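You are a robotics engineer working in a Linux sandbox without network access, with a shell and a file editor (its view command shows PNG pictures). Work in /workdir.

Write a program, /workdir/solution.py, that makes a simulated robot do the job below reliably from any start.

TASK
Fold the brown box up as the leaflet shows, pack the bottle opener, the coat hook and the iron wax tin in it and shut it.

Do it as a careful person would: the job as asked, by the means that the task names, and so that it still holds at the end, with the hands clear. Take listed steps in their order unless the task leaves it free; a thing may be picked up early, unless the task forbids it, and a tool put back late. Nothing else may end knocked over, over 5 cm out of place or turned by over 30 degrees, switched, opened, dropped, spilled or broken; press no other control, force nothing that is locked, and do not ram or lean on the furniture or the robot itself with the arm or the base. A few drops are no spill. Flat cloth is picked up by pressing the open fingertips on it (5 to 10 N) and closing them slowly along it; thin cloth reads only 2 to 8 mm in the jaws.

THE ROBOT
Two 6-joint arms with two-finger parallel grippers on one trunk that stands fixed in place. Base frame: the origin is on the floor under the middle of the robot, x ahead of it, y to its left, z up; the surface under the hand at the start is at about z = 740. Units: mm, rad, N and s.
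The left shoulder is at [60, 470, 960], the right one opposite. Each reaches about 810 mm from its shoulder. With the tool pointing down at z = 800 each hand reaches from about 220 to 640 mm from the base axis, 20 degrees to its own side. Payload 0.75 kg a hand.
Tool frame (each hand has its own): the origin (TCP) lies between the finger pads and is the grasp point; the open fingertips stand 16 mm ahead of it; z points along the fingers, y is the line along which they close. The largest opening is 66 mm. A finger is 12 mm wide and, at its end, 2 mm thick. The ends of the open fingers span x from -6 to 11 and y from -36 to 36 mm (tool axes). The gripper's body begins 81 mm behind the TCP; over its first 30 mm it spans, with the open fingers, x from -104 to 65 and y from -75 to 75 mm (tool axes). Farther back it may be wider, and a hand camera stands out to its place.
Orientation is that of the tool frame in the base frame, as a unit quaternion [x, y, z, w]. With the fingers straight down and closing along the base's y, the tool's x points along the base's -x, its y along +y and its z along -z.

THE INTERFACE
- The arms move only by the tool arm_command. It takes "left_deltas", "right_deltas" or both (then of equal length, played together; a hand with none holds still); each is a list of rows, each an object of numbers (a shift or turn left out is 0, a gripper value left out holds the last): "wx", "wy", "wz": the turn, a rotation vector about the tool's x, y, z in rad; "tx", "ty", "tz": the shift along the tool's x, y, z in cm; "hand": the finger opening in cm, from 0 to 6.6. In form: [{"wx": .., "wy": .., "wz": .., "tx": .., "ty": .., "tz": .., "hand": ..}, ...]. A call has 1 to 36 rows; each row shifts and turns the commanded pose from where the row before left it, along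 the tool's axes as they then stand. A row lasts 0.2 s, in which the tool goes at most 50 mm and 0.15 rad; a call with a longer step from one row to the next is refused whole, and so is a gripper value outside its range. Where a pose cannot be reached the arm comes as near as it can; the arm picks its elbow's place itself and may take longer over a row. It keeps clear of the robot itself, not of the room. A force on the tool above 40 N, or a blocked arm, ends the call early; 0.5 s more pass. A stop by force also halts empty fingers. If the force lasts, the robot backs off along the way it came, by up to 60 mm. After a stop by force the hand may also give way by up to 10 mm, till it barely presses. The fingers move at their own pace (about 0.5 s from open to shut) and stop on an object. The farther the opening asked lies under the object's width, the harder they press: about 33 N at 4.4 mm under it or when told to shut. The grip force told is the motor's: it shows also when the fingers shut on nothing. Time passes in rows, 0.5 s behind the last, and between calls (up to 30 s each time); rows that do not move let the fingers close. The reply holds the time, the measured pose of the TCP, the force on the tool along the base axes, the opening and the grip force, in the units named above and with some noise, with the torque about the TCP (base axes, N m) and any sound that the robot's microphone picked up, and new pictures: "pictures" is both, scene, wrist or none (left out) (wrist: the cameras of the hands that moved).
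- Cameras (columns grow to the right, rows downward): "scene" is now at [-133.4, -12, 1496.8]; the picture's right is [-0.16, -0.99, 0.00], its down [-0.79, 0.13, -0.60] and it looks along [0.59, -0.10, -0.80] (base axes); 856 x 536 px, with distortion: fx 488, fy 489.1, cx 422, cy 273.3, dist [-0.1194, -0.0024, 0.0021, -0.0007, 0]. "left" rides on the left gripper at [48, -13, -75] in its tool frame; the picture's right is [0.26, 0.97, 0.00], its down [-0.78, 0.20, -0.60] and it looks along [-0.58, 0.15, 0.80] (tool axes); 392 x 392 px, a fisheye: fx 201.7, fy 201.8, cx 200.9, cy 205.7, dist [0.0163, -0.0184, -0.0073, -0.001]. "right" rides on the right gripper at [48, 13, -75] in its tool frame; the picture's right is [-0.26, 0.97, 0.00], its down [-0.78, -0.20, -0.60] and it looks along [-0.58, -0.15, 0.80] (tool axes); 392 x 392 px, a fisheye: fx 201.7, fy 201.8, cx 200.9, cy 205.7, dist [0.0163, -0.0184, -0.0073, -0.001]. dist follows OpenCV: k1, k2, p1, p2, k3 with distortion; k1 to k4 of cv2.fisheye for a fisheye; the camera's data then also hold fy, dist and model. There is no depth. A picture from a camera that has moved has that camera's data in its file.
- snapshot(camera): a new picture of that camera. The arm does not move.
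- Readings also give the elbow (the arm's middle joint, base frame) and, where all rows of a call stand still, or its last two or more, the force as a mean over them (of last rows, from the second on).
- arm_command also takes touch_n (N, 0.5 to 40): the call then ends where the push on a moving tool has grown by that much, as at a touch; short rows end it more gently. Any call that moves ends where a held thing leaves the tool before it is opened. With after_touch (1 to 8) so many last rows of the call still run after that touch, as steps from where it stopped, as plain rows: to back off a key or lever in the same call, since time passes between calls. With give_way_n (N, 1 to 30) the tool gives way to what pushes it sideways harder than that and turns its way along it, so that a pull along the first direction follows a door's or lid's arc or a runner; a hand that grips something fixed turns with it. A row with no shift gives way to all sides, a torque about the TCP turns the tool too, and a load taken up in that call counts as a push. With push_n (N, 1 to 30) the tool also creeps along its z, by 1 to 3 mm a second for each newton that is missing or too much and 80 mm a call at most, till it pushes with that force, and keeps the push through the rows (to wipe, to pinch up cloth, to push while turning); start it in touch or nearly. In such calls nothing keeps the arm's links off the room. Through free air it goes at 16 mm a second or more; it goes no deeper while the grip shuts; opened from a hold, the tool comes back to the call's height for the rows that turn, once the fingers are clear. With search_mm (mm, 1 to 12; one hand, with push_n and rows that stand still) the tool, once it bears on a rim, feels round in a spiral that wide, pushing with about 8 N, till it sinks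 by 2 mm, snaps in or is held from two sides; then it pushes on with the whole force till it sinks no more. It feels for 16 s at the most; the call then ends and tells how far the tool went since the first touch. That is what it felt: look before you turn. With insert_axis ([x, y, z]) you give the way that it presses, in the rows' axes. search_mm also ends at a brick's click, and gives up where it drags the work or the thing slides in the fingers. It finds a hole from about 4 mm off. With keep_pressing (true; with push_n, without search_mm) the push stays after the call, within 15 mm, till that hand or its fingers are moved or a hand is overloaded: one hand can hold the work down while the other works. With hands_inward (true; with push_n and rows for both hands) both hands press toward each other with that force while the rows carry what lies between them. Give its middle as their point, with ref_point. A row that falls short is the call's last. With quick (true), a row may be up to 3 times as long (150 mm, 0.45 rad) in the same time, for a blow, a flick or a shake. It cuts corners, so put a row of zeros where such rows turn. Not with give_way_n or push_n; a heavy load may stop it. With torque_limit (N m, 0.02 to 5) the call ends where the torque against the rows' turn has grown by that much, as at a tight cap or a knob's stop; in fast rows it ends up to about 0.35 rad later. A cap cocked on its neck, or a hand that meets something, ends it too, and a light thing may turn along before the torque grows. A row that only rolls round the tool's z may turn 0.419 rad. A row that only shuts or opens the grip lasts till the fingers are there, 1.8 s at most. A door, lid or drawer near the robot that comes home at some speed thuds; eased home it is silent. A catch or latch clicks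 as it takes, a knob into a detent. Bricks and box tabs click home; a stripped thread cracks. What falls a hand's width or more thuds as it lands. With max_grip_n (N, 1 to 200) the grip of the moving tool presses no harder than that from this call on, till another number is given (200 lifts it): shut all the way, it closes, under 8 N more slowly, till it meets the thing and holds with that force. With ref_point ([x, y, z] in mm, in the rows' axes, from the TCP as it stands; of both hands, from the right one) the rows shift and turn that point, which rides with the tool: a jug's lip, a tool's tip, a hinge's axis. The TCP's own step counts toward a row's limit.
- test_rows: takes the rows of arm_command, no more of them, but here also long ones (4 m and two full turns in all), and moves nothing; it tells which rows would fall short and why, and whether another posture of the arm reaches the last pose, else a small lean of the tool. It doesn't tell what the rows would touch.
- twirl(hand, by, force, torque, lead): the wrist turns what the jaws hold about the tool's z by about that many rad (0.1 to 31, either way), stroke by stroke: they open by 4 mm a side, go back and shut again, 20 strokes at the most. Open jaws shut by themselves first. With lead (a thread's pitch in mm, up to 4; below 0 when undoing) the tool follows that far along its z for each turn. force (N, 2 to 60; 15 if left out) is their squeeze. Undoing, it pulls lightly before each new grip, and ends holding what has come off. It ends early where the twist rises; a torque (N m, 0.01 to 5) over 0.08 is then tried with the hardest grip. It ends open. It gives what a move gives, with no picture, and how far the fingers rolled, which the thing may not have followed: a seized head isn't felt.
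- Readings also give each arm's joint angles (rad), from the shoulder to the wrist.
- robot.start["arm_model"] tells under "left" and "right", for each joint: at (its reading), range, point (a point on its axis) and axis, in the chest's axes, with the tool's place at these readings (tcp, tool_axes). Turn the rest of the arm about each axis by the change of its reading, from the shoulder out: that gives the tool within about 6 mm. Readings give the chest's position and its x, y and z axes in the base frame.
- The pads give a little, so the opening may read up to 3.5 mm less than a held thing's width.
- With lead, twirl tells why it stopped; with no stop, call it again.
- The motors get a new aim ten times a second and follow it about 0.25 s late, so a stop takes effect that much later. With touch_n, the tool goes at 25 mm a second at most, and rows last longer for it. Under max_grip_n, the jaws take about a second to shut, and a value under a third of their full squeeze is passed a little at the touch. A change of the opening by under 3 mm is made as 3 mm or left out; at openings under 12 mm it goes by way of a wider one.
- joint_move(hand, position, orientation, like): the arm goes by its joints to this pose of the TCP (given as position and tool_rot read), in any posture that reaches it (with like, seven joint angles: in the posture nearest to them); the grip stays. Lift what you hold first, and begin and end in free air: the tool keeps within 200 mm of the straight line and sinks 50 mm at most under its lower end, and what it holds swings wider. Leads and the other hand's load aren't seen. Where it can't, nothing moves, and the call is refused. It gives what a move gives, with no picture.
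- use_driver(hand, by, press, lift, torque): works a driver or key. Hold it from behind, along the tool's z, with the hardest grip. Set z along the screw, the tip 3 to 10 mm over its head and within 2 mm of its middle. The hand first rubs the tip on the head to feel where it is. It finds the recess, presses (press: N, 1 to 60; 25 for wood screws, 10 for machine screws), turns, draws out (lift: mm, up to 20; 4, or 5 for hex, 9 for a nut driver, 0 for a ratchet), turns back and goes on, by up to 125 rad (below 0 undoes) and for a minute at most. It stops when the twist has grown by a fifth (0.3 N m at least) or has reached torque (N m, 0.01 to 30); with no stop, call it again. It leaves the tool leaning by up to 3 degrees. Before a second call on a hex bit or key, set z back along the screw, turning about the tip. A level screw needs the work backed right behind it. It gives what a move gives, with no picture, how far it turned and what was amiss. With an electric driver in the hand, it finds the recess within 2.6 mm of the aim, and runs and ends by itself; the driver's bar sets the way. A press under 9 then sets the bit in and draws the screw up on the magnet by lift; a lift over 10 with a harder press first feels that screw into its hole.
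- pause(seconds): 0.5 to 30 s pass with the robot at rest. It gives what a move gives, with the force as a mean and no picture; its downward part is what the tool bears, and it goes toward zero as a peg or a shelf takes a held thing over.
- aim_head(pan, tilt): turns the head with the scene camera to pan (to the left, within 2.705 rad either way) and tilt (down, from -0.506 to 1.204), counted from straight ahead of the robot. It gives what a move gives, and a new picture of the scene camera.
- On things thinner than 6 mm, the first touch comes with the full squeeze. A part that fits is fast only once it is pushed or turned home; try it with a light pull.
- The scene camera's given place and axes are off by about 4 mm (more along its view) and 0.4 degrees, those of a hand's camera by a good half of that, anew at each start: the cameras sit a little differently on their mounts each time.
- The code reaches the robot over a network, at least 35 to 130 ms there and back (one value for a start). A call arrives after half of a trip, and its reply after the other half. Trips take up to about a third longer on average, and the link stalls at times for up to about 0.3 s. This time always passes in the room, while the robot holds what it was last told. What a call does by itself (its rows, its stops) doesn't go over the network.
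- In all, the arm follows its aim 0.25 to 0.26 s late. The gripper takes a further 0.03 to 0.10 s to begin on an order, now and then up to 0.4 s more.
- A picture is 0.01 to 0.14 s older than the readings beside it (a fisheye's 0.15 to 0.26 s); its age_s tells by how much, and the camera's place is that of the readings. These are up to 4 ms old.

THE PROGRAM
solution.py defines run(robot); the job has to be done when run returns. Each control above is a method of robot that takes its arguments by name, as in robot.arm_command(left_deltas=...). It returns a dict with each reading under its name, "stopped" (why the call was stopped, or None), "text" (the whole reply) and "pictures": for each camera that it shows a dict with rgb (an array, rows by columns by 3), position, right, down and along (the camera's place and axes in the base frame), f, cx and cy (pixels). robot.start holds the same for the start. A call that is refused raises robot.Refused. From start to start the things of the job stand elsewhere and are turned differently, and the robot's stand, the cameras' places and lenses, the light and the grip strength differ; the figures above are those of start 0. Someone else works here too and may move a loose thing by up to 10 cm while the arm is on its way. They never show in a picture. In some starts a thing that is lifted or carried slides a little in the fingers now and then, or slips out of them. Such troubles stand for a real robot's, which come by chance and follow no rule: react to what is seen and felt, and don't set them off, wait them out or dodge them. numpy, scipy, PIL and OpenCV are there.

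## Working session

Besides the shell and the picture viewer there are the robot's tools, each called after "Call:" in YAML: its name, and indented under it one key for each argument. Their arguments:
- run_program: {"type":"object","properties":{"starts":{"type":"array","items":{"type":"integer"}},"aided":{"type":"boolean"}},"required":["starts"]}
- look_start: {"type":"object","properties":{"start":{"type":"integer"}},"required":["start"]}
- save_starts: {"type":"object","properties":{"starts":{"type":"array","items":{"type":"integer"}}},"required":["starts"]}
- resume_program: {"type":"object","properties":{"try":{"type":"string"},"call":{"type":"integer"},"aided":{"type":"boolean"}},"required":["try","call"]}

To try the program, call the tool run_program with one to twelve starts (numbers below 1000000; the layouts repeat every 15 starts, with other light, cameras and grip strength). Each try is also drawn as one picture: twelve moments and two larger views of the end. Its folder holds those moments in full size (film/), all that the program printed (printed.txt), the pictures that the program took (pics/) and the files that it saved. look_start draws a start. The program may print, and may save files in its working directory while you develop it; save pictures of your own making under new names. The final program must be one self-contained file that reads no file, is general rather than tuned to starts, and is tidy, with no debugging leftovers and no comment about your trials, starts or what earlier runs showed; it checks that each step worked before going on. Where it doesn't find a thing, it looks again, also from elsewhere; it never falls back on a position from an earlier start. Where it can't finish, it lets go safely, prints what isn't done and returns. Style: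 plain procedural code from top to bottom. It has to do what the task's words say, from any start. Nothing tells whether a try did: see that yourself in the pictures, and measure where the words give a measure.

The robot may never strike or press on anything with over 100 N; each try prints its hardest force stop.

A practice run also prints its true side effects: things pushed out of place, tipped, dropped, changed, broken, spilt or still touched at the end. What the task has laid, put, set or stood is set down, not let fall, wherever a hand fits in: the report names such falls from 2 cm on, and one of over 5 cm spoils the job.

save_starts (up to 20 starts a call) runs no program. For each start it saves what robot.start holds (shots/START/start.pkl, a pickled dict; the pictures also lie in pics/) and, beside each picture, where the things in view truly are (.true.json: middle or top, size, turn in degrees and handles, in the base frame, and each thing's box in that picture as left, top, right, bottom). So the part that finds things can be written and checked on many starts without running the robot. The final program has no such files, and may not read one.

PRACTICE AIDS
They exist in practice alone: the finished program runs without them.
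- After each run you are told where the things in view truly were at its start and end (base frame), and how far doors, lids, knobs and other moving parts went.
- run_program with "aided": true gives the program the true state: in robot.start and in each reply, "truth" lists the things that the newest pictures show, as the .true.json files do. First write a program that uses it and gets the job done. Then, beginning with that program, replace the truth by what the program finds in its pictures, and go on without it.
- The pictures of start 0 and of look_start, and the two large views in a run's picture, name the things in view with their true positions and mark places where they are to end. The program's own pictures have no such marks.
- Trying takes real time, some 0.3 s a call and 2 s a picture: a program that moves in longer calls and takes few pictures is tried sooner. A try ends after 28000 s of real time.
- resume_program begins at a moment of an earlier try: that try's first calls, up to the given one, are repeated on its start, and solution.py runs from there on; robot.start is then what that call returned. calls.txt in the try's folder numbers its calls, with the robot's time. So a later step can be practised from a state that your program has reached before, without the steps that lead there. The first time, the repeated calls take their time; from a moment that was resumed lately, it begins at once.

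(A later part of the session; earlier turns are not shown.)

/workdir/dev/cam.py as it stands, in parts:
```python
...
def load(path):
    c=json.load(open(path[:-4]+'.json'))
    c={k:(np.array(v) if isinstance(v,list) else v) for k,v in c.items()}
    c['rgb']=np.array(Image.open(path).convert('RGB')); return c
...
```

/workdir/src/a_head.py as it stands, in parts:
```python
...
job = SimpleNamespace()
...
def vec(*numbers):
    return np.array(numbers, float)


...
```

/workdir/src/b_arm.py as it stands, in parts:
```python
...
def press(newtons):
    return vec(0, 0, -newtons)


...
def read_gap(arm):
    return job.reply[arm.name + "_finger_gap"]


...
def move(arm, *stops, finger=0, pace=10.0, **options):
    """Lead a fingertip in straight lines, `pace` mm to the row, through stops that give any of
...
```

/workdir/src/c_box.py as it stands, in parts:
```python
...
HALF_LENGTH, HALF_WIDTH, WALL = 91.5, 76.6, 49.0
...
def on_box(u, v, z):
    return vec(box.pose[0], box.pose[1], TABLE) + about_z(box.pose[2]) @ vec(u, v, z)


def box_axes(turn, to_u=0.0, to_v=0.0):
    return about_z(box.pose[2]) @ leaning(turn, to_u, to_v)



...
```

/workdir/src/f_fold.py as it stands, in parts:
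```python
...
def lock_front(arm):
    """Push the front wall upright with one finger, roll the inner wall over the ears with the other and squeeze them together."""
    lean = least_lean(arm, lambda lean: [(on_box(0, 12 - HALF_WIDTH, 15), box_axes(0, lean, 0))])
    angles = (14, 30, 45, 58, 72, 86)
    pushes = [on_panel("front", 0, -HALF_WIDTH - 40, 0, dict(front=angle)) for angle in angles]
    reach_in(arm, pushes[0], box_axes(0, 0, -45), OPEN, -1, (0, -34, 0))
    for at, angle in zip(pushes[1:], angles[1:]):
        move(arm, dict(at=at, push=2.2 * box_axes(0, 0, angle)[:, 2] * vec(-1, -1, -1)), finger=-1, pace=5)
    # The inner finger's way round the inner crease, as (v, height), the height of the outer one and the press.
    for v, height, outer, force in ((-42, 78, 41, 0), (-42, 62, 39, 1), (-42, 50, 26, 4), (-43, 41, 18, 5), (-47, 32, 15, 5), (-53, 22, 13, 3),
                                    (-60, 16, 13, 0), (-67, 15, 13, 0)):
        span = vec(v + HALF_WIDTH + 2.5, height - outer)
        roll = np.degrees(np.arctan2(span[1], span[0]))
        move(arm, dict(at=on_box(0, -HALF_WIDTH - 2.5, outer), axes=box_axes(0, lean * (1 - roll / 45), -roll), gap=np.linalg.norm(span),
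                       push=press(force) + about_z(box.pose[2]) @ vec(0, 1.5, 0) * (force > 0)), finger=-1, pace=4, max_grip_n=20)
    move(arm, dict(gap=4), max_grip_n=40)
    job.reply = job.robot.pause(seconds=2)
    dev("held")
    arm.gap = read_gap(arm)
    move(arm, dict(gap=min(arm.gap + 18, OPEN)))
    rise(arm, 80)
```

```bash
cd /workdir; cat dev/harness.py dev/dry.py dev/x.py dev/mk.sh dev/mont.py; sed -n '/^def run/,$p' runs/045_start0/solution.py; ls runs | tail -8; ls start0 start0/pics
```

```text
# ---------------------------------------------------------------- DEV
import pickle, copy, traceback
np.set_printoptions(precision=1, suppress=True, linewidth=220)
SHORT = {'left side': 'near', 'right side': 'far', 'left front ear': 'nfe', 'left back ear': 'nbe', 'right front ear': 'ffe', 'right back ear': 'fbe',
         'front wall': 'front', 'wall top': 'top', 'inner wall': 'inner', 'back wall': 'back', 'lid': 'lid', 'left lid wing': 'nw', 'right lid wing': 'fw', 'lid flap': 'flap'}
class Proxy:
    def __init__(s, robot, n): s.r = robot; s.n = n; s.start = robot.start; s.Refused = robot.Refused; s.truth = {}; s.shown = {}; s.loud = True
    def __getattr__(s, name):
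        def call(**kw):
            r = getattr(s.r, name)(**kw); s.n += 1
            T = r.get('truth', []); T = T['things'] if isinstance(T, dict) else T
            for t in T: s.truth[t['name']] = t
            if name == 'joint_move' and DEV.all: print(f' {s.n} joint_move', r['left_contact_force'], r['left_position'], r['right_position'], [l for l in r['text'].split('\n') if not l.startswith(('left_', 'right_', 'time', 'chest', 'head', 'left joints', 'right joints', 'stops so far'))])
            if name == 'arm_command' and r['stopped']: print(f' {s.n} stop', r['left_contact_force'], r['left_position'], r['right_position'])
            if name == 'arm_command' and DEV.always and not DEV.quiet:
                arm = left if 'left_deltas' in kw else right; old = job.reply; job.reply = r
                a, b = true_pose(arm, arm.q), true_pose(arm, read_joints(arm)); job.reply = old
                tip = lambda P: P[0] + P[1] @ fingertip(0, 0)
                B = about_z(box.pose[2]).T if hasattr(box, 'pose') else np.eye(3); o = on_box(0, 0, 0) if hasattr(box, 'pose') else 0
                extra = [l for l in r['text'].split('\n') if not l.startswith(('left_', 'right_', 'time', 'chest', 'head', 'left joints', 'right joints', 'stops so far'))]
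                f = lambda x: ' '.join('%.0f' % y for y in x); g = lambda x: ' '.join('%.1f' % y for y in x)
                ch = s.changes()
                if ch or extra or DEV.all: print(f" {s.n}{arm.name[0]} [{f(B @ (tip(a) - o))}] e[{f(B @ (tip(b) - tip(a)))}] F{r[arm.name + '_contact_force'][2]:.0f} g{r[arm.name + '_finger_gap']:.1f}/{r[arm.name + '_gripper_force']:.0f}", ch, *extra)
            return r
        return call
    def changes(s, every=False):
        out = []
        for n, t in sorted(s.truth.items()):
            if n == 'brown box': k, v, x = 'box', np.array([*t['centre'], t['yaw'], t['tilt']]), f"{t['centre'][0]:.0f},{t['centre'][1]:.0f},{t['centre'][2] - 741:.0f}/{t['yaw']:.0f}/{t['tilt']}"
            elif n[10:] in SHORT: k, v, x = SHORT[n[10:]], np.array([t['now']]), '%.1f' % t['now']
            else: continue
            if np.abs(v - s.shown.get(k, 0)).max() > 0.7 or every and np.abs(v).max() > 0.7: out.append(f'{k}={x}'); s.shown[k] = v
        return ' '.join(out)
DEV = SimpleNamespace(all=False, quiet=False, always=True, kept=[])
def dev(*a):
    ch = job.robot.changes()
    if a != ('held',) or ch: print(f'#{job.robot.n}', *a, ch)
def keep(name, data):
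    def slim(x):
        if isinstance(x, SimpleNamespace) and hasattr(x, 'tone'):
            return SimpleNamespace(**{k: (v.astype(np.uint8) if k == 'rgb' else v.name if k == 'arm' and v else v) for k, v in vars(x).items() if k not in ('tone', 'bright', 'card', 'table')})
        if isinstance(x, (list, tuple)): return [slim(y) for y in x]
        return x
    pickle.dump(dict(data=slim(data), left=left.error, right=right.error, scene=job.scene_error, truth=job.robot.truth), open(f'{job.robot.n:04d}_{name}.pkl', 'wb'))
def mark(name):
    pickle.dump((job.robot.n, vars(left), vars(right), vars(box), {k: v for k, v in vars(job).items() if k not in ('robot',)}, job.robot.truth), open(f'mark_{name}.pkl', 'wb'))
    print(f'MARK {name} call={job.robot.n}', job.robot.changes(True))
def resume(robot, path):
    n, l, r, b, j, t = pickle.load(open(path, 'rb'))
    vars(left).update(l); vars(right).update(r); vars(box).update(b); vars(job).update(j); job.robot = Proxy(robot, n); job.robot.truth = t; job.robot.changes()
    for arm in (left, right):
        if not hasattr(arm, 'trim'): arm.trim, arm.aim = np.zeros(3), arm.q
def begin(robot):
    job.robot, job.reply, job.scene_error, box.folds = Proxy(robot, 0), robot.start, np.zeros(6), np.zeros(len(PANELS))
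    for arm in (left, right):
        arm.error = np.zeros(len(ERROR_SPREAD))
def snap(*names):
    for n in names: job.robot.snapshot(camera=n)
def T(n):
    long = {v: k for k, v in SHORT.items()}
    return job.robot.truth['brown box ' + long[n]]['now']
def true_box():
    if hasattr(DEV, 'dry'): return
    t = job.robot.truth['brown box']; box.pose = vec(t['centre'][0] + 2.2, t['centre'][1] - 1.7, t['yaw'] + 0.4)
def true_fold(*names):
    if hasattr(DEV, 'dry'): return
    for n in names: box.folds[NUMBER[{'nw': 'near wing', 'fw': 'far wing'}.get(n, n)]] = T(n)
"""Dry run of solution.py: kinematics and clearances only.  python3 dev/dry.py [-v]"""
import sys, runpy, pickle, numpy as np
from scipy.spatial import cKDTree
from scipy.spatial.transform import Rotation
import types
S = types.ModuleType('S'); exec(compile(open('/workdir/solution.py').read(), 'solution.py', 'exec'), S.__dict__)
def brick(x, y, z, step=8):
    g = [np.linspace(a, b, max(2, int((b - a) / step) + 1)) for a, b in (x, y, z)]
    P = np.stack(np.meshgrid(*g, indexing='ij'), -1).reshape(-1, 3)
    return P[np.any((P == P.min(0)) | (P == P.max(0)), 1)]
def hand_points(arm, gap):
    parts = {}
    for f in (-1, 1):
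        pts = []
        for z in np.linspace(16, -76, 24):
            d = 16 - z; w = min(5.5 + d * 0.33, 28); c = 2.5 * max(0, 1 - d / 68)
            for x in np.linspace(c - w, c + w, 2 + int(w / 3)):
                for y in np.linspace(0.114 * d, min(2 + 0.424 * d, 34), 2 + int(d / 20)):
                    pts.append((x, f * (gap / 2 + y), z))
        parts['finger%+d' % f] = np.array(pts)
    parts['rail'] = brick((-22, 22), (-75, 75), (-103, -76))
    parts['d405'] = np.vstack([brick((-115, -55), (-23, 23), (-140, -95)), brick((-60, -20), (-20, 20), (-125, -100))])
    parts['eye'] = brick((48, 70), (-13 * arm.side - 11, -13 * arm.side + 11), (-92, -70))
    parts['wrist'] = brick((-28, 28), (-28, 28), (-215, -103), 14)
    return parts
def world(arm, q, gap):
    p, R = S.true_pose(arm, q)
    out = {k: p + v @ R.T for k, v in hand_points(arm, gap).items()}
    _, _, J, _ = S.chain(q); J = J + S.shoulder(arm)
    ring = brick((-25, 25), (-25, 25), (-25, 25), 25)
    out['forearm'] = np.vstack([J[2] + t * (J[3] - J[2]) + ring for t in np.linspace(0, 1, 8)])
    return out
def panel_clear(P, skip=()):
    import cv2
    axes, org = S.panel_frames(S.box.folds); best = {}
    for i, (name, (*_, outline)) in enumerate(S.PANELS.items()):
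        L = (P - org[i]) @ axes[i]; o = np.array(outline)
        d = np.linalg.norm(np.maximum(0, np.maximum(np.r_[o.min(0), 0] - L, L - np.r_[o.max(0), 3])), axis=1)
        best[name] = d.min()
    return best
class Refused(Exception): pass
class Fake:
    Refused = Refused; start = {}
    def __init__(s): s.pose = {}; s.gap = {}; s.q = {}; s.n = 0
    def reply(s):
        r = dict(time=0, stopped=None, text='', pictures={})
        for arm in (S.left, S.right):
            p, R = S.told_pose(arm, arm.q)
            r.update({arm.name + '_position': p, arm.name + '_tool_rot': Rotation.from_matrix(R).as_quat(), arm.name + '_finger_gap': arm.gap,
                      arm.name + '_contact_force': np.zeros(3), arm.name + '_ft_torque': np.zeros(3), arm.name + '_gripper_force': 10.0})
        return r
    def __getattr__(s, name): return lambda **k: s.reply()
FAKE = Fake(); LOG = []
old_rows_to, old_send = S.rows_to, S.send
def rows_to(arm, q, *a):
    LOG.append((arm, q)); return old_rows_to(arm, q, *a)
def send(arm, rows, **o):
    worst = {}
    def note(k, d):
        worst[k] = min(worst.get(k, 1e9), d)
    for a, q in LOG[::-2]:
        other = S.right if a is S.left else S.left
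        W, O = world(a, q, a.gap), world(other, other.q, other.gap)
        tree = cKDTree(np.vstack(list(O.values()))); names = np.concatenate([[k] * len(v) for k, v in O.items()])
        for k, P in W.items():
            d, i = tree.query(P); j = d.argmin()
            if d[j] < 30: note(f'{k}~other.{names[i[j]]}', d[j])
            d = np.linalg.norm(np.maximum(0, P[:, [0, 2]] - [168, 833]), axis=1).min()
            if d < 25 and k != 'forearm': note(f'{k}~stand', d)
            if not k.startswith('finger'):
                if P[:, 2].min() - 740 < 20: note(f'{k}~table', P[:, 2].min() - 740)
                for n, d in panel_clear(P).items():
                    if d < 10: note(f'{k}~{n}', d)
    LOG.clear(); S.job.reply = FAKE.reply(); FAKE.n += 1
    if worst:
        import traceback
        fr = [f for f in traceback.extract_stack() if f.filename == 'solution.py' and f.name not in ('move', 'swing', 'rise')][-1]
        msg = f'{arm.name} {fr.name}:{fr.lineno} ' + ' '.join(f'{k}={v:.0f}' for k, v in sorted(worst.items(), key=lambda x: x[1])[:4])
        if msg != getattr(send, 'last', ''): print(msg)
        send.last = msg
    return True
S.rows_to, S.send = rows_to, send
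def relocate(*a, folds=(), **k):
    for n in folds:
        f = S.box.folds[S.NUMBER[n]]; S.box.folds[S.NUMBER[n]] = 8 if f < 4 else 30 if f < 20 else 82 if n in ('near', 'far') else 99
S.relocate = relocate
S.look = lambda *a, **k: []
S.dev = S.keep = S.mark = S.snap = lambda *a, **k: None
S.DEV.dry = True
if __name__ == '__main__':
    try: S.run(FAKE); print('dry ok', FAKE.n, 'calls')
    except S.Trouble as e:
        import traceback
        print('TROUBLE', e, [f'{f.name}:{f.lineno}' for f in traceback.extract_tb(e.__traceback__)][1:-1])
def run(robot):
    resume(robot, '/workdir/runs/045_start0/mark_held.pkl')
    DEV.all = True
    lock_front(right)
    let_up(left); snap('scene', 'left', 'right'); mark('front')
cd /workdir && cat src/[a-y]_*.py dev/harness.py ${1:-dev/x.py} > solution.py && python3 -m py_compile solution.py
import sys,glob,os
from PIL import Image, ImageDraw
# usage: mont.py out cols scale files...   (hand pictures are turned upright)
out,cols,sc=sys.argv[1],int(sys.argv[2]),float(sys.argv[3])
ims=[]
for f in sys.argv[4:]:
    crop=None
    if ':' in f:
        f,c=f.split(':'); crop=tuple(map(int,c.split(',')))
    im=Image.open(f).convert('RGB')
    if crop: im=im.crop(crop)
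    if f.endswith(('left.png','right.png')): im=im.rotate(180)
    im=im.resize((int(im.width*sc),int(im.height*sc)),Image.LANCZOS)
    ImageDraw.Draw(im).text((3,3),os.path.basename(f)[:-4],fill=(255,255,0))
    ims.append(im)
w=max(i.width for i in ims);h=max(i.height for i in ims)
W=Image.new('RGB',(w*cols,h*((len(ims)+cols-1)//cols)))
for j,im in enumerate(ims): W.paste(im,((j%cols)*w,(j//cols)*h))
W.save(out)
def run(robot):
    resume(robot, '/workdir/runs/020_start0/mark_placed.pkl')
    slide_box(left, (392, 190)); relocate(left)
    fold_over('near', 10, 48.5, 74)
    carry_box(365, 215); relocate(left)
    fold_over('far', 10, 48.5, 74); carry_box(372, 115); relocate(left); mark('sides')
    hold_down(right, -45, -168, -90, 30)
    fold_ear(left, 1, -1); fold_ear(left, 1, 1)
    let_up(right); hold_down(right, 45, -168, -90, 30)
    fold_ear(left, -1, -1); fold_ear(left, -1, 1)
    let_up(right); park(right); carry_box(365, 160); relocate(left); mark('ears')
    for k in range(6):
        total = fold_of('top') + fold_of('inner')
        if total > 78: break
        attempt(curl, left, 'inner', 5, 6.8 + min(60 - 52 * np.cos(np.radians(max(total - 8, 0))), 22), int(total > 5) + int(total > 24))
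        snap('scene'); true_fold('top', 'inner')
        if hasattr(DEV, 'dry'): box.folds[NUMBER['top']] = box.folds[NUMBER['inner']] = (6, 17, 45)[k]
        relocate(left)
    mark('inner')
    attempt(curl, left, 'front', 5, 9, 0)
    snap('scene'); true_fold('top', 'inner', 'front'); relocate(left); mark('lifted')
    carry_box(368, 100); relocate(left)
    hold_down(left, 0, 42, 90, 30); mark('held')
    DEV.all = True
    lock_front(right)
    let_up(left); snap('scene', 'left', 'right'); mark('front')
039_start0
040_start0
041_start0
042_start0
043_start0
044_start0
045_start0
046_start0
start0:
pics

start0/pics:
000_left.json
000_left.png
000_right.json
000_right.png
000_scene.json
000_scene.png
```

```bash
cd /workdir; cat runs/046_start0/printed.txt | cut -c1-220; ls runs/046_start0 runs/046_start0/pics runs/046_start0/film; python3 -c "
import json;d=json.load(open('shots/0/pics/000_scene.true.json'));print(json.dumps(d)[:6000])" 2>/dev/null || ls -R shots/0
```

```text
 426r [-0 -126 118] e[-0 1 1] F2 g65.5/0 
 427r [-0 -126 41] e[-0 1 2] F4 g65.5/0 front=17.2 nfe=66.8
 428r [-0 -92 33] e[0 1 -0] F2 g65.5/0 inner=11.8
 429r [-0 -89 44] e[-0 2 2] F-5 g65.8/1 front=33.1 nfe=69.2 near=78.7 ffe=65.6 far=75.9
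 430r [0 -83 52] e[-0 1 -1] F-4 g65.8/2 front=41.4 nfe=71.5 near=76.1 ffe=68.4 far=72.9
 431r [-0 -76 58] e[0 -1 -2] F-4 g66.1/2 front=50.3 nfe=74.4 near=73.7 ffe=73.5 top=75.4
 432r [0 -67 62] e[0 -1 -1] F3 g66.1/1 front=64.4 inner=11.1 nfe=80.9 near=73.0 ffe=81.3 top=67.9
 433r [0 -58 65] e[0 -1 0] F3 g65.8/2 front=78.6 nfe=95.3 ffe=95.7 top=61.2
 434r [0 -61 59] e[2 -3 -2] F3 g52.4/0 front=77.8 nfe=92.3 near=73.9 ffe=92.7 top=59.9
 435r [0 -61 50] e[2 1 2] F3 g44.2/2 front=83.2 inner=12.7 nfe=101.2 near=79.3 ffe=101.5 far=79.2 top=66.9
 436r [0 -61 38] e[2 0 -1] F4 g44.0/1 front=81.6 inner=15.9 nfe=89.0 near=89.0 ffe=89.0 far=89.1 top=88.7
 437r [0 -61 29] e[2 2 3] F7 g44.0/1 front=82.3 inner=22.1 near=89.9 far=89.9
 438 stop [1.1, 1.1, 2.0] [366.4, 146.0, 761.2] [371.4, 28.0, 780.6]
 438r [0 -63 24] e[1 3 1] F1 g36.4/0 box=367,100,0/0/0 front=87.8 inner=32.5 top=96.2 stopped in row 3 (right hand): the held thing left the tool; the commanded pose is now the measured one
 439 joint_move [-2.0, -1.1, 20.9] [366.7, 145.6, 760.8] [371.5, 28.3, 780.8] []
 440 joint_move [-3.7, -0.5, 21.3] [366.7, 145.6, 760.7] [371.4, 27.9, 780.2] []
 441r [0 -63 24] e[1 4 0] F4 g36.7/1 
 442 stop [-0.2, 2.4, 4.9] [366.8, 145.4, 761.1] [368.0, 28.9, 776.7]
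 442r [0 -66 18] e[-1 4 2] F3 g27.2/5 front=88.5 inner=49.7 top=97.6 stopped in row 4 (right hand): the held thing left the tool; the commanded pose is now the measured one
 443 joint_move [-3.2, -2.3, 19.9] [366.9, 145.3, 760.8] [368.0, 29.0, 776.7] []
 444 joint_move [-2.3, -0.5, 20.4] [367.0, 145.3, 760.7] [368.1, 28.8, 776.5] []
 445r [0 -66 18] e[-1 4 2] F5 g26.9/4 
 446 stop [-0.3, 1.1, 3.8] [367.1, 144.9, 761.2] [367.0, 30.5, 776.0]
 446r [0 -70 14] e[-1 6 5] F2 g24.9/2 box=367,99,0/0/0 inner=54.7 stopped in row 4 (right hand): the held thing left the tool; the commanded pose is now the measured one
 447 joint_move [-1.6, -1.6, 20.0] [367.3, 145.1, 760.7] [367.3, 30.3, 775.8] []
 448 joint_move [-0.8, -1.8, 20.1] [367.3, 145.0, 760.7] [367.1, 30.0, 775.7] []
 449r [0 -70 14] e[-0 4 4] F4 g20.4/7 box=367,100,0/0/0 inner=62.0
 450r [-0 -73 14] e[-1 8 5] F-4 g19.9/18 top=96.6
 451r [0 -73 14] e[-1 8 5] F-6 g19.6/32 inner=63.5
#452 held box=367,99,0/0/0 inner=64.9 top=95.1
 453r [0 -73 14] e[-1 4 4] F-3 g37.2/2 inner=54.5 top=96.7
 454r [-0 -86 93] e[1 0 0] F-1 g36.7/0 front=50.0 inner=34.4 nfe=83.3 near=85.3 ffe=83.3 far=85.3 top=76.4
 455l [-0 40 9] e[0 -2 -1] F-3 g4.2/0 
 456l [-0 85 87] e[1 -1 -1] F-4 g4.2/0 
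MARK front call=459 box=367,99,0/0/0 front=50.0 inner=34.4 nbe=67.4 nfe=83.3 near=85.3 fbe=66.4 ffe=83.3 far=85.3 top=76.4
runs/046_start0:
calls.txt
film
film.png
mark_front.pkl
pics
printed.txt
solution.py

runs/046_start0/film:
00_124s.png
01_146s.png
02_174s.png
03_220s.png
04_267s.png
05_316s.png
06_371s.png
07_441s.png
08_519s.png
09_645s.png
10_755s.png
11_820s.png

runs/046_start0/pics:
513_scene.json
513_scene.png
514_left.json
514_left.png
515_right.json
515_right.png
{"time_s": 0.0, "things": [{"name": "brown box", "centre": [433.0, 10.0, 741.0], "size": [183.0, 153.0, 3.0], "yaw": -1.0, "tilt": 0, "foot_top_z": [740.0, 743.0], "box": [323, 241, 411, 328]}, {"name": "bottle opener", "centre": [263.0, -197.0, 748.0], "size": [116.0, 39.0, 16.0], "yaw": 95.0, "tilt": 0, "foot_top_z": [740.0, 756.0], "box": [460, 328, 525, 356]}, {"name": "brown box inside", "top": [433.0, 11.0, 743.0], "size": [156.0, 116.0], "yaw": -1.0}, {"name": "coat hook", "centre": [492.0, -203.0, 749.0], "size": [107.0, 50.0, 18.0], "yaw": 150.0, "tilt": 0, "foot_top_z": [740.0, 758.0], "box": [457, 221, 484, 267]}, {"name": "iron wax tin", "centre": [345.0, -226.0, 749.0], "size": [49.0, 49.0, 19.0], "yaw": 75.0, "tilt": 0, "foot_top_z": [740.0, 759.0], "box": [483, 286, 510, 313]}, {"name": "brown box left side", "centre": [317.0, 11.0, 741.0], "moves": "turns", "axis": [0.01, 1.0, 0.0], "pivot": [341.0, 10.0, 741.0], "now": 0.0, "shut_open": [90.0, 0.0], "box": [328, 316, 413, 352]}, {"name": "brown box left front ear", "centre": [316.0, -92.0, 741.0], "handles": [[325.0, -115.0, 741.0]], "moves": "turns", "axis": [-1.0, 0.01, 0.0], "pivot": [315.0, -63.0, 741.0], "now": -0.0, "shut_open": [90.0, 0.0], "box": [409, 313, 445, 339]}, {"name": "brown box left back ear", "centre": [318.0,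 111.0, 741.0], "handles": [[328.0, 132.0, 741.0]], "moves": "turns", "axis": [1.0, -0.01, 0.0], "pivot": [317.0, 84.0, 741.0], "now": 0.0, "shut_open": [90.0, 0.0], "box": [297, 327, 330, 353]}, {"name": "brown box front wall", "centre": [432.0, -92.0, 741.0], "moves": "turns", "axis": [-1.0, 0.01, 0.0], "pivot": [432.0, -67.0, 741.0], "now": -0.0, "shut_open": [90.0, 0.0], "box": [399, 237, 438, 317]}, {"name": "brown box back wall", "centre": [434.0, 111.0, 741.0], "moves": "turns", "axis": [1.0, -0.01, 0.0], "pivot": [433.0, 86.0, 741.0], "now": -0.0, "shut_open": [90.0, 0.0], "box": [299, 249, 327, 331]}, {"name": "brown box wall top", "centre": [431.0, -120.0, 741.0], "moves": "turns", "axis": [-1.0, 0.01, 0.0], "pivot": [431.0, -116.0, 741.0], "now": -0.0, "shut_open": [90.0, 0.0], "box": [423, 238, 440, 311]}, {"name": "brown box inner wall", "centre": [431.0, -147.0, 741.0], "handles": [[431.0, -163.0, 741.0]], "moves": "turns", "axis": [-1.0, 0.01, 0.0], "pivot": [431.0, -123.0, 741.0], "now": -0.0, "shut_open": [90.0, 0.0], "box": [426, 236, 465, 311]}, {"name": "brown box right side", "centre": [549.0, 8.0, 741.0], "moves": "turns", "axis": [-0.01, -1.0, 0.0], "pivot": [524.0, 9.0, 741.0], "now": 0.0, "shut_open": [90.0, 0.0], "box": [323, 223, 397, 249]}, {"name": "brown box left lid wing", "centre": [329.0, 211.0, 741.0], "handles": [[315.0, 222.0, 741.0]], "moves": "turns", "axis": [0.01, 1.0, 0.0], "pivot": [348.0, 208.0, 741.0], "now": 0.0, "shut_open": [90.0, 0.0], "box": [224, 328, 296, 358]}, {"name": "brown box right front ear", "centre": [548.0, -94.0, 741.0], "handles": [[543.0, -117.0, 741.0]], "moves": "turns", "axis": [-1.0, 0.01, 0.0], "pivot": [549.0, -65.0, 741.0], "now": -0.0, "shut_open": [90.0, 0.0], "box": [395, 221, 425, 240]}, {"name":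 "brown box lid", "centre": [435.0, 207.0, 741.0], "moves": "turns", "axis": [1.0, -0.01, 0.0], "pivot": [434.0, 135.0, 741.0], "now": 0.0, "shut_open": [90.0, 0.0], "box": [219, 254, 300, 339]}]}
```

```bash
cd /workdir; ls pics | tail -30; python3 dev/mont.py pics/m_046.png 3 1.3 runs/046_start0/pics/513_scene.png:230,150,560,420 runs/046_start0/pics/514_left.png runs/046_start0/pics/515_right.png
```

```text
a.png
all0.png
all12.png
all4.png
all8.png
all_rect.png
b.png
c.png
m.png
mosaic.png
tones.png
```

View /workdir/pics/m_046.png

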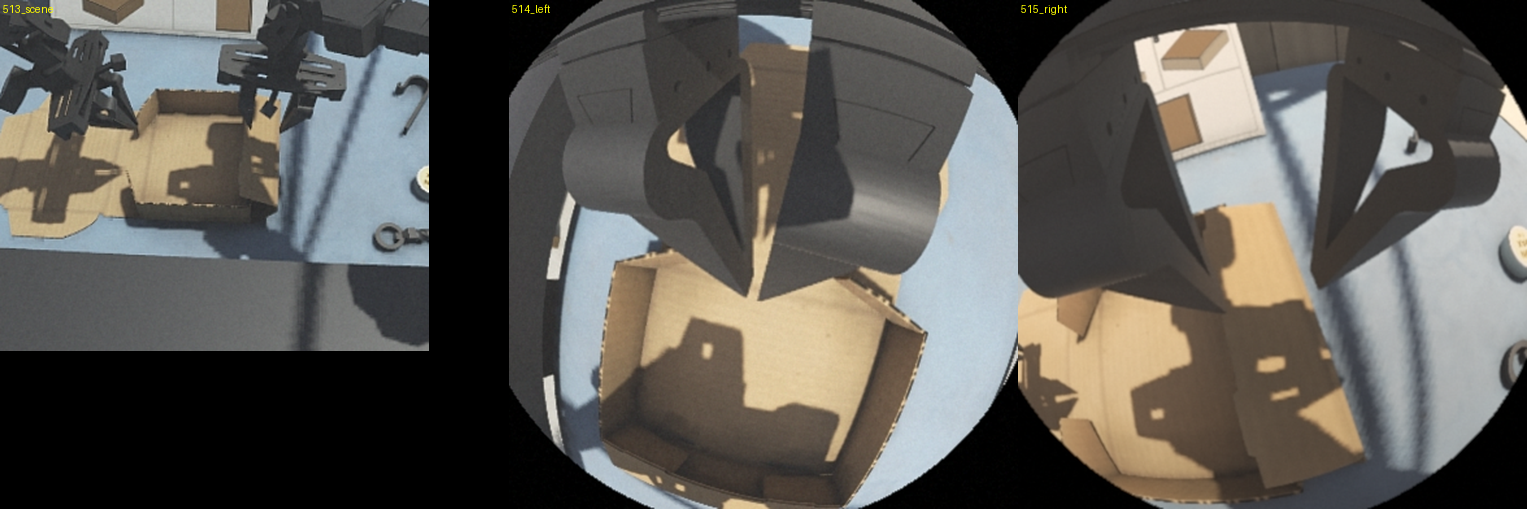

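```bash
cd /workdir; python3 - <<'E'
import re
s=open('src/f_fold.py').read()
old=s[s.index("    for v, height, outer, force in ("):s.index("        span = vec(v + HALF")]
new='''    for v, height, outer, force in ((-42, 78, 41, 0), (-42, 62, 39, 1), (-42, 50, 26, 4), (-43, 41, 18, 5), (-45, 30, 12, 5), (-45, 17, 7, 5),
                                    (-45, 4, 2, 5), (-52, 4, 2, 3), (-60, 4, 2, 2), (-67, 4, 3, 2)):
'''
s=s.replace(old,new)
open('src/f_fold.py','w').write(s)
E
sh dev/mk.sh && python3 dev/dry.py
```

```text
right lock_front:789 rail~other.eye=20
right lock_front:789 rail~other.eye=25
dry ok 23 calls
```

Call:
resume_program:
  try: "045_start0"
  call: 425
  aided: true

```text
start 0: the program ran to its end; ended at 821 s after 33 calls; force stops 0; side effects: none; picture: runs/047_start0/film.png
truly, at the start (base frame, mm): brown box middle [433.0, 10.0, 741.0], turned -1.0 degrees; bottle opener middle [263.0, -197.0, 748.0], turned 95.0 degrees; brown box inside top [433.0, 11.0, 743.0], turned -1.0 degrees; coat hook middle [492.0, -203.0, 749.0], turned 150.0 degrees; iron wax tin middle [345.0, -226.0, 749.0], turned 75.0 degrees; brown box left side middle [317.0, 11.0, 741.0], turned to 0.0 degrees (shut 90.0, open 0.0); brown box left front ear middle [316.0, -92.0, 741.0], turned to -0.0 degrees (shut 90.0, open 0.0); brown box left back ear middle [318.0, 111.0, 741.0], turned to 0.0 degrees (shut 90.0, open 0.0); brown box front wall middle [432.0, -92.0, 741.0], turned to -0.0 degrees (shut 90.0, open 0.0); brown box back wall middle [434.0, 111.0, 741.0], turned to -0.0 degrees (shut 90.0, open 0.0); brown box wall top middle [431.0, -120.0, 741.0], turned to -0.0 degrees (shut 90.0, open 0.0); brown box inner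 wall middle [431.0, -147.0, 741.0], turned to -0.0 degrees (shut 90.0, open 0.0); brown box right side middle [549.0, 8.0, 741.0], turned to 0.0 degrees (shut 90.0, open 0.0); brown box left lid wing middle [329.0, 211.0, 741.0], turned to 0.0 degrees (shut 90.0, open 0.0); brown box right front ear middle [548.0, -94.0, 741.0], turned to -0.0 degrees (shut 90.0, open 0.0); brown box lid middle [435.0, 207.0, 741.0], turned to 0.0 degrees (shut 90.0, open 0.0)
truly, at the end (base frame, mm): brown box middle [367.0, 100.0, 741.0], turned 0.0 degrees; bottle opener middle [263.0, -197.0, 748.0], turned 95.0 degrees; brown box inside top [367.0, 102.0, 743.0], turned 0.0 degrees; coat hook middle [492.0, -203.0, 749.0], turned 150.0 degrees; iron wax tin middle [345.0, -226.0, 749.0], turned 75.0 degrees; brown box inner wall middle [367.0, 20.0, 791.0], turned to 42.1 degrees (shut 90.0, open 0.0); brown box wall top middle [366.0, -5.0, 782.0], turned to 72.6 degrees (shut 90.0, open 0.0); brown box front wall middle [366.0, 8.0, 761.0], turned to 50.8 degrees (shut 90.0, open 0.0); brown box right front ear middle [430.0, 25.0, 767.0], turned to 85.1 degrees (shut 90.0, open 0.0); brown box left back ear middle [299.0, 184.0, 767.0], turned to 67.4 degrees (shut 90.0, open 0.0); brown box back wall middle [367.0, 202.0, 742.0], turned to 0.1 degrees (shut 90.0, open 0.0); brown box left front ear middle [303.0, 25.0, 767.0], turned to 85.1 degrees (shut 90.0, open 0.0); brown box right back ear middle [434.0, 185.0, 767.0], turned to 66.4 degrees (shut 90.0, open 0.0); brown box lid middle [367.0, 298.0, 742.0], turned to -0.2 degrees (shut 90.0, open 0.0); brown box right side middle [459.0, 100.0, 766.0], turned to 87.3 degrees (shut 90.0, open 0.0); brown box left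 side middle [274.0, 100.0, 766.0], turned to 87.3 degrees (shut 90.0, open 0.0)
truly, parts that move: brown box left side turns from 90 (shut) to 0 (open) degrees: 0 at the start, 0 to 90 on the way, 87.3 at the end; brown box left front ear turns from 90 (shut) to 0 (open) degrees: -0 at the start, -0 to 101.8 on the way, 85.1 at the end; brown box left back ear turns from 90 (shut) to 0 (open) degrees: 0 at the start, 0 to 67.5 on the way, 67.4 at the end; brown box front wall turns from 90 (shut) to 0 (open) degrees: -0 at the start, -0 to 88.7 on the way, 50.8 at the end; brown box back wall turns from 90 (shut) to 0 (open) degrees: -0 at the start, -0 to 0.3 on the way, 0.1 at the end; brown box wall top turns from 90 (shut) to 0 (open) degrees: -0 at the start, -0 to 97.6 on the way, 72.6 at the end; brown box inner wall turns from 90 (shut) to 0 (open) degrees: -0 at the start, -0 to 81.2 on the way, 42.1 at the end; brown box right side turns from 90 (shut) to 0 (open) degrees: 0 at the start, 0 to 90 on the way, 87.3 at the end
 g65.5/0 
 428r [-0 -92 33] e[-0 1 0] F2 g65.5/0 inner=11.6 nfe=66.4
 429r [-0 -89 44] e[1 2 2] F-6 g65.8/1 front=32.5 nfe=69.1 near=78.9 ffe=65.4 far=76.1
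 430r [0 -83 52] e[0 0 -1] F-4 g65.8/2 front=41.1 nfe=71.5 near=76.2 ffe=68.3 far=72.9
 431r [-0 -76 58] e[0 -1 -2] F-4 g66.1/2 front=50.4 nfe=74.5 near=73.8 ffe=73.5 top=75.4
 432r [0 -67 62] e[1 -0 -0] F4 g66.1/1 front=65.8 nfe=81.8 near=73.0 ffe=82.3 top=66.8
 433r [0 -58 65] e[1 -2 -0] F3 g65.8/2 front=77.6 inner=10.6 nfe=94.1 ffe=94.6 top=61.6
 434r [0 -61 59] e[2 -3 -2] F3 g52.6/0 nfe=91.8 near=73.9 ffe=92.3 top=60.1
 435r [0 -61 50] e[2 1 2] F4 g44.5/2 front=83.2 inner=12.5 nfe=101.8 near=79.1 ffe=102.1 far=78.9 top=66.9
 436r [0 -61 38] e[2 0 -1] F4 g44.2/1 front=81.3 inner=15.7 nfe=88.9 near=89.0 ffe=89.0 far=89.0 top=88.4
 437r [0 -61 29] e[2 1 3] F8 g44.2/1 front=82.0 inner=22.7 near=89.9 far=89.9
 438 stop [0.1, 2.9, 5.0] [366.3, 146.4, 761.1] [373.2, 29.0, 783.5]
 438r [-0 -62 21] e[3 3 6] F3 g38.1/8 front=83.9 inner=46.0 top=79.7 stopped in row 3 (right hand): the held thing left the tool; the commanded pose is now the measured one
 439 joint_move [-1.8, -0.3, 22.5] [366.5, 146.2, 760.8] [373.2, 29.1, 783.5] []
 440 joint_move [-2.8, 1.1, 21.6] [366.6, 146.0, 760.7] [373.4, 29.0, 783.3] []
 441r [-0 -62 21] e[3 4 5] F10 g37.8/7 top=80.8
 442r [0 -62 12] e[-2 4 -0] F4 g36.1/1 front=88.4 inner=46.8 top=97.6
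 443r [0 -62 3] e[-6 6 -2] F3 g35.0/5 inner=49.2
 444 stop [0.3, 2.1, 4.8] [366.7, 145.7, 761.1] [361.5, 35.4, 758.0]
 444r [0 -66 3] e[-6 5 -1] F3 g24.9/24 box=367,101,0/0/0 inner=63.3 top=96.2 stopped in row 3 (right hand): the held thing left the tool; the commanded pose is now the measured one
 445 joint_move [-1.7, -2.0, 18.6] [366.8, 145.7, 760.8] [361.6, 35.4, 758.0] []
 446 joint_move [-2.7, -1.6, 21.4] [366.9, 145.6, 760.7] [361.6, 35.3, 758.1] []
 447r [0 -66 3] e[-6 5 -1] F-4 g24.4/23 inner=65.6 top=94.5
 448r [0 -70 3] e[-6 8 -1] F0 g22.4/18 inner=74.9 top=88.1
 449r [0 -73 3] e[-6 11 -2] F1 g22.1/17 inner=76.0
 450r [0 -73 3] e[-6 10 -2] F-1 g21.0/29 inner=78.7 top=85.6
#451 held inner=81.2 top=84.0
 452r [0 -73 3] e[-7 9 -2] F3 g38.6/1 inner=65.6 top=90.7
 453r [0 -80 83] e[2 0 1] F-3 g38.4/0 front=50.8 inner=42.1 nfe=85.1 near=87.3 ffe=85.1 far=87.3 top=72.6
 454l [-1 41 9] e[1 -3 1] F-3 g4.2/0 box=367,100,0/0/0
 455l [-0 86 87] e[0 -1 -1] F-2 g4.2/0 
MARK front call=458 box=367,100,0/0/0 front=50.8 inner=42.1 nbe=67.4 nfe=85.1 near=87.3 fbe=66.4 ffe=85.1 far=87.3 top=72.6
```

```bash
cd /workdir; python3 - <<'E'
s=open('src/f_fold.py').read()
old=s[s.index("    move(arm, dict(gap=4), max_grip_n=40)"):s.index("    job.reply = job.robot.pause(seconds=2)")]
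new='''    move(arm, dict(gap=4), max_grip_n=40)
    for roll in (8, 12, 16, 20, 10, 0, 6, 12, 0, 6):
        arm.gap = read_gap(arm)
        move(arm, dict(at=on_box(0, -HALF_WIDTH - 2.5, 3), axes=box_axes(0, lean, -roll), push=press(2)), finger=-1, pace=4)
'''
s=s.replace(old,new).replace("(-52, 4, 2, 3), (-60, 4, 2, 2), (-67, 4, 3, 2))","(-54, 4, 3, 3))")
open('src/f_fold.py','w').write(s)
E
sed -i 's/    DEV.all = True/    DEV.all = False/' dev/x.py
sh dev/mk.sh && python3 dev/dry.py
```

```text
right lock_front:789 rail~other.eye=20
right lock_front:789 rail~other.eye=21
right lock_front:791 rail~other.eye=23
right lock_front:794 rail~other.eye=29
dry ok 31 calls
```

Call:
resume_program:
  try: "045_start0"
  call: 425
  aided: true

```text
start 0: the program ran to its end; ended at 829 s after 38 calls; force stops 0; side effects: none; picture: runs/048_start0/film.png
truly, at the start (base frame, mm): brown box middle [433.0, 10.0, 741.0], turned -1.0 degrees; bottle opener middle [263.0, -197.0, 748.0], turned 95.0 degrees; brown box inside top [433.0, 11.0, 743.0], turned -1.0 degrees; coat hook middle [492.0, -203.0, 749.0], turned 150.0 degrees; iron wax tin middle [345.0, -226.0, 749.0], turned 75.0 degrees; brown box left side middle [317.0, 11.0, 741.0], turned to 0.0 degrees (shut 90.0, open 0.0); brown box left front ear middle [316.0, -92.0, 741.0], turned to -0.0 degrees (shut 90.0, open 0.0); brown box left back ear middle [318.0, 111.0, 741.0], turned to 0.0 degrees (shut 90.0, open 0.0); brown box front wall middle [432.0, -92.0, 741.0], turned to -0.0 degrees (shut 90.0, open 0.0); brown box back wall middle [434.0, 111.0, 741.0], turned to -0.0 degrees (shut 90.0, open 0.0); brown box wall top middle [431.0, -120.0, 741.0], turned to -0.0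 degrees (shut 90.0, open 0.0); brown box inner wall middle [431.0, -147.0, 741.0], turned to -0.0 degrees (shut 90.0, open 0.0); brown box right side middle [549.0, 8.0, 741.0], turned to 0.0 degrees (shut 90.0, open 0.0); brown box left lid wing middle [329.0, 211.0, 741.0], turned to 0.0 degrees (shut 90.0, open 0.0); brown box right front ear middle [548.0, -94.0, 741.0], turned to -0.0 degrees (shut 90.0, open 0.0); brown box lid middle [435.0, 207.0, 741.0], turned to 0.0 degrees (shut 90.0, open 0.0)
truly, at the end (base frame, mm): brown box middle [366.0, 98.0, 741.0], turned 0.0 degrees; bottle opener middle [263.0, -197.0, 748.0], turned 95.0 degrees; brown box inside top [366.0, 99.0, 743.0], turned 0.0 degrees; coat hook middle [492.0, -203.0, 749.0], turned 150.0 degrees; iron wax tin middle [345.0, -226.0, 749.0], turned 75.0 degrees; brown box wall top middle [366.0, 24.0, 791.0], turned to 81.8 degrees (shut 90.0, open 0.0); brown box inner wall middle [366.0, 28.0, 767.0], turned to 97.3 degrees (shut 90.0, open 0.0); brown box front wall middle [366.0, 21.0, 766.0], turned to 89.5 degrees (shut 90.0, open 0.0); brown box right front ear middle [428.0, 25.0, 766.0], turned to 89.6 degrees (shut 90.0, open 0.0); brown box left back ear middle [299.0, 181.0, 766.0], turned to 67.4 degrees (shut 90.0, open 0.0); brown box back wall middle [365.0, 199.0, 742.0], turned to 0.0 degrees (shut 90.0, open 0.0); brown box right back ear middle [432.0, 182.0, 766.0], turned to 66.4 degrees (shut 90.0, open 0.0); brown box lid middle [365.0, 295.0, 742.0], turned to -0.1 degrees (shut 90.0, open 0.0); brown box right side middle [457.0, 98.0, 766.0], turned to 89.8 degrees (shut 90.0, open 0.0); brown box left side middle [274.0, 97.0, 766.0], turned to 89.8 degrees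 (shut 90.0, open 0.0); brown box left lid wing middle [259.0, 297.0, 742.0], turned to 0.2 degrees (shut 90.0, open 0.0)
truly, parts that move: brown box left side turns from 90 (shut) to 0 (open) degrees: 0 at the start, 0 to 90 on the way, 89.8 at the end; brown box left front ear turns from 90 (shut) to 0 (open) degrees: -0 at the start, -0 to 100.9 on the way, 89.6 at the end; brown box left back ear turns from 90 (shut) to 0 (open) degrees: 0 at the start, 0 to 67.5 on the way, 67.4 at the end; brown box front wall turns from 90 (shut) to 0 (open) degrees: -0 at the start, -0 to 89.9 on the way, 89.5 at the end; brown box back wall turns from 90 (shut) to 0 (open) degrees: -0 at the start, -0 to 0.2 on the way, 0 at the end; brown box wall top turns from 90 (shut) to 0 (open) degrees: -0 at the start, -0 to 97.5 on the way, 81.8 at the end; brown box inner wall turns from 90 (shut) to 0 (open) degrees: -0 at the start, -0 to 109.5 on the way, 97.3 at the end; brown box right side turns from 90 (shut) to 0 (open) degrees: 0 at the start, 0 to 90 on the way, 89.8 at the end
 428r [-0 -92 33] e[-0 1 0] F2 g65.5/0 inner=11.6 nfe=66.4
 429r [-0 -89 44] e[0 3 2] F-3 g65.8/1 front=33.8 nfe=69.4 near=78.5 ffe=65.8 far=75.6
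 430r [0 -83 52] e[0 0 -2] F-6 g65.8/2 front=40.9 nfe=71.4 near=76.2 ffe=68.2 far=72.9
 431r [-0 -76 58] e[0 -1 -2] F-4 g66.1/2 front=50.8 nfe=74.5 near=73.6 ffe=73.7 top=75.3
 432r [0 -67 62] e[1 -1 -0] F3 g66.1/1 front=65.1 nfe=81.4 ffe=81.8 top=67.5
 433r [0 -58 65] e[1 -1 0] F3 g65.8/2 front=78.2 inner=10.6 nfe=94.7 ffe=95.2 top=61.3
 434r [0 -61 59] e[2 -3 -2] F2 g52.6/0 nfe=92.4 ffe=92.8 top=59.5
 435r [0 -61 50] e[3 0 2] F3 g44.5/2 front=82.7 inner=12.7 nfe=100.9 near=79.2 ffe=100.7 far=79.3 top=67.1
 436r [0 -61 38] e[2 -0 -1] F5 g44.2/1 front=80.5 inner=15.6 nfe=88.9 near=89.2 ffe=88.9 far=89.2 top=89.2
 437r [0 -61 29] e[3 1 3] F8 g44.2/1 front=81.2 inner=22.8 near=89.9 far=89.9 top=88.2
 438 stop [0.5, 2.3, 4.0] [366.4, 146.2, 761.2] [372.4, 29.7, 779.6]
 438r [-0 -62 21] e[2 4 2] F1 g38.9/2 front=86.2 inner=41.8 top=86.8 stopped in row 3 (right hand): the held thing left the tool; the commanded pose is now the measured one
 441r [-0 -62 21] e[2 4 2] F4 g38.6/1 box=367,101,0/0/0 top=88.3
 442r [0 -62 12] e[-2 3 -1] F4 g35.8/1 front=88.4 inner=48.2 top=97.5
 443r [0 -62 3] e[-6 6 -2] F4 g35.0/8 inner=49.2
 444r [0 -67 4] e[-6 5 -1] F-6 g26.0/7 inner=61.4
 445r [0 -67 4] e[-6 5 -1] F-6 g24.6/29 box=367,100,1/0/0 inner=64.5 top=95.3
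 446r [0 -67 5] e[-6 2 -2] F-4 g16.2/32 box=367,101,0/0/0 inner=95.3 top=75.2
 447r [-0 -71 5] e[-6 4 -2] F-4 g13.2/22 front=89.5 inner=105.9 top=70.0
 448r [-0 -73 5] e[-6 7 -2] F-6 g16.2/31 box=366,100,0/0/0 inner=103.1 top=69.1
 449r [-0 -71 6] e[-6 6 -2] F-5 g19.0/33 box=366,99,1/0/0 inner=102.1 top=66.5
 450r [0 -70 5] e[-7 1 -2] F3 g15.4/29 box=365,98,0/0/0 inner=97.9 top=73.7
 451r [-0 -71 3] e[-6 3 -1] F4 g14.8/28 box=366,98,0/0/0 inner=99.2 top=73.0
 452r [0 -72 4] e[-6 1 -1] F-1 g10.4/13 inner=108.7 top=69.6
 453r [0 -74 4] e[-6 5 -2] F-5 g12.9/33 inner=106.4
 454r [0 -73 3] e[-6 1 -1] F5 g10.9/34 box=365,97,0/0/0
 455r [0 -74 4] e[-6 2 -1] F-1 g8.7/33 box=366,98,0/0/0 inner=109.5 top=70.6
 457r [0 -74 4] e[-1 -1 -1] F-3 g26.9/0 inner=97.3 top=81.8 heard: click, click
MARK front call=463 box=366,98,0/0/0 front=89.5 inner=97.3 nbe=67.4 nfe=89.6 near=89.8 fbe=66.4 ffe=89.6 far=89.8 top=81.8
```

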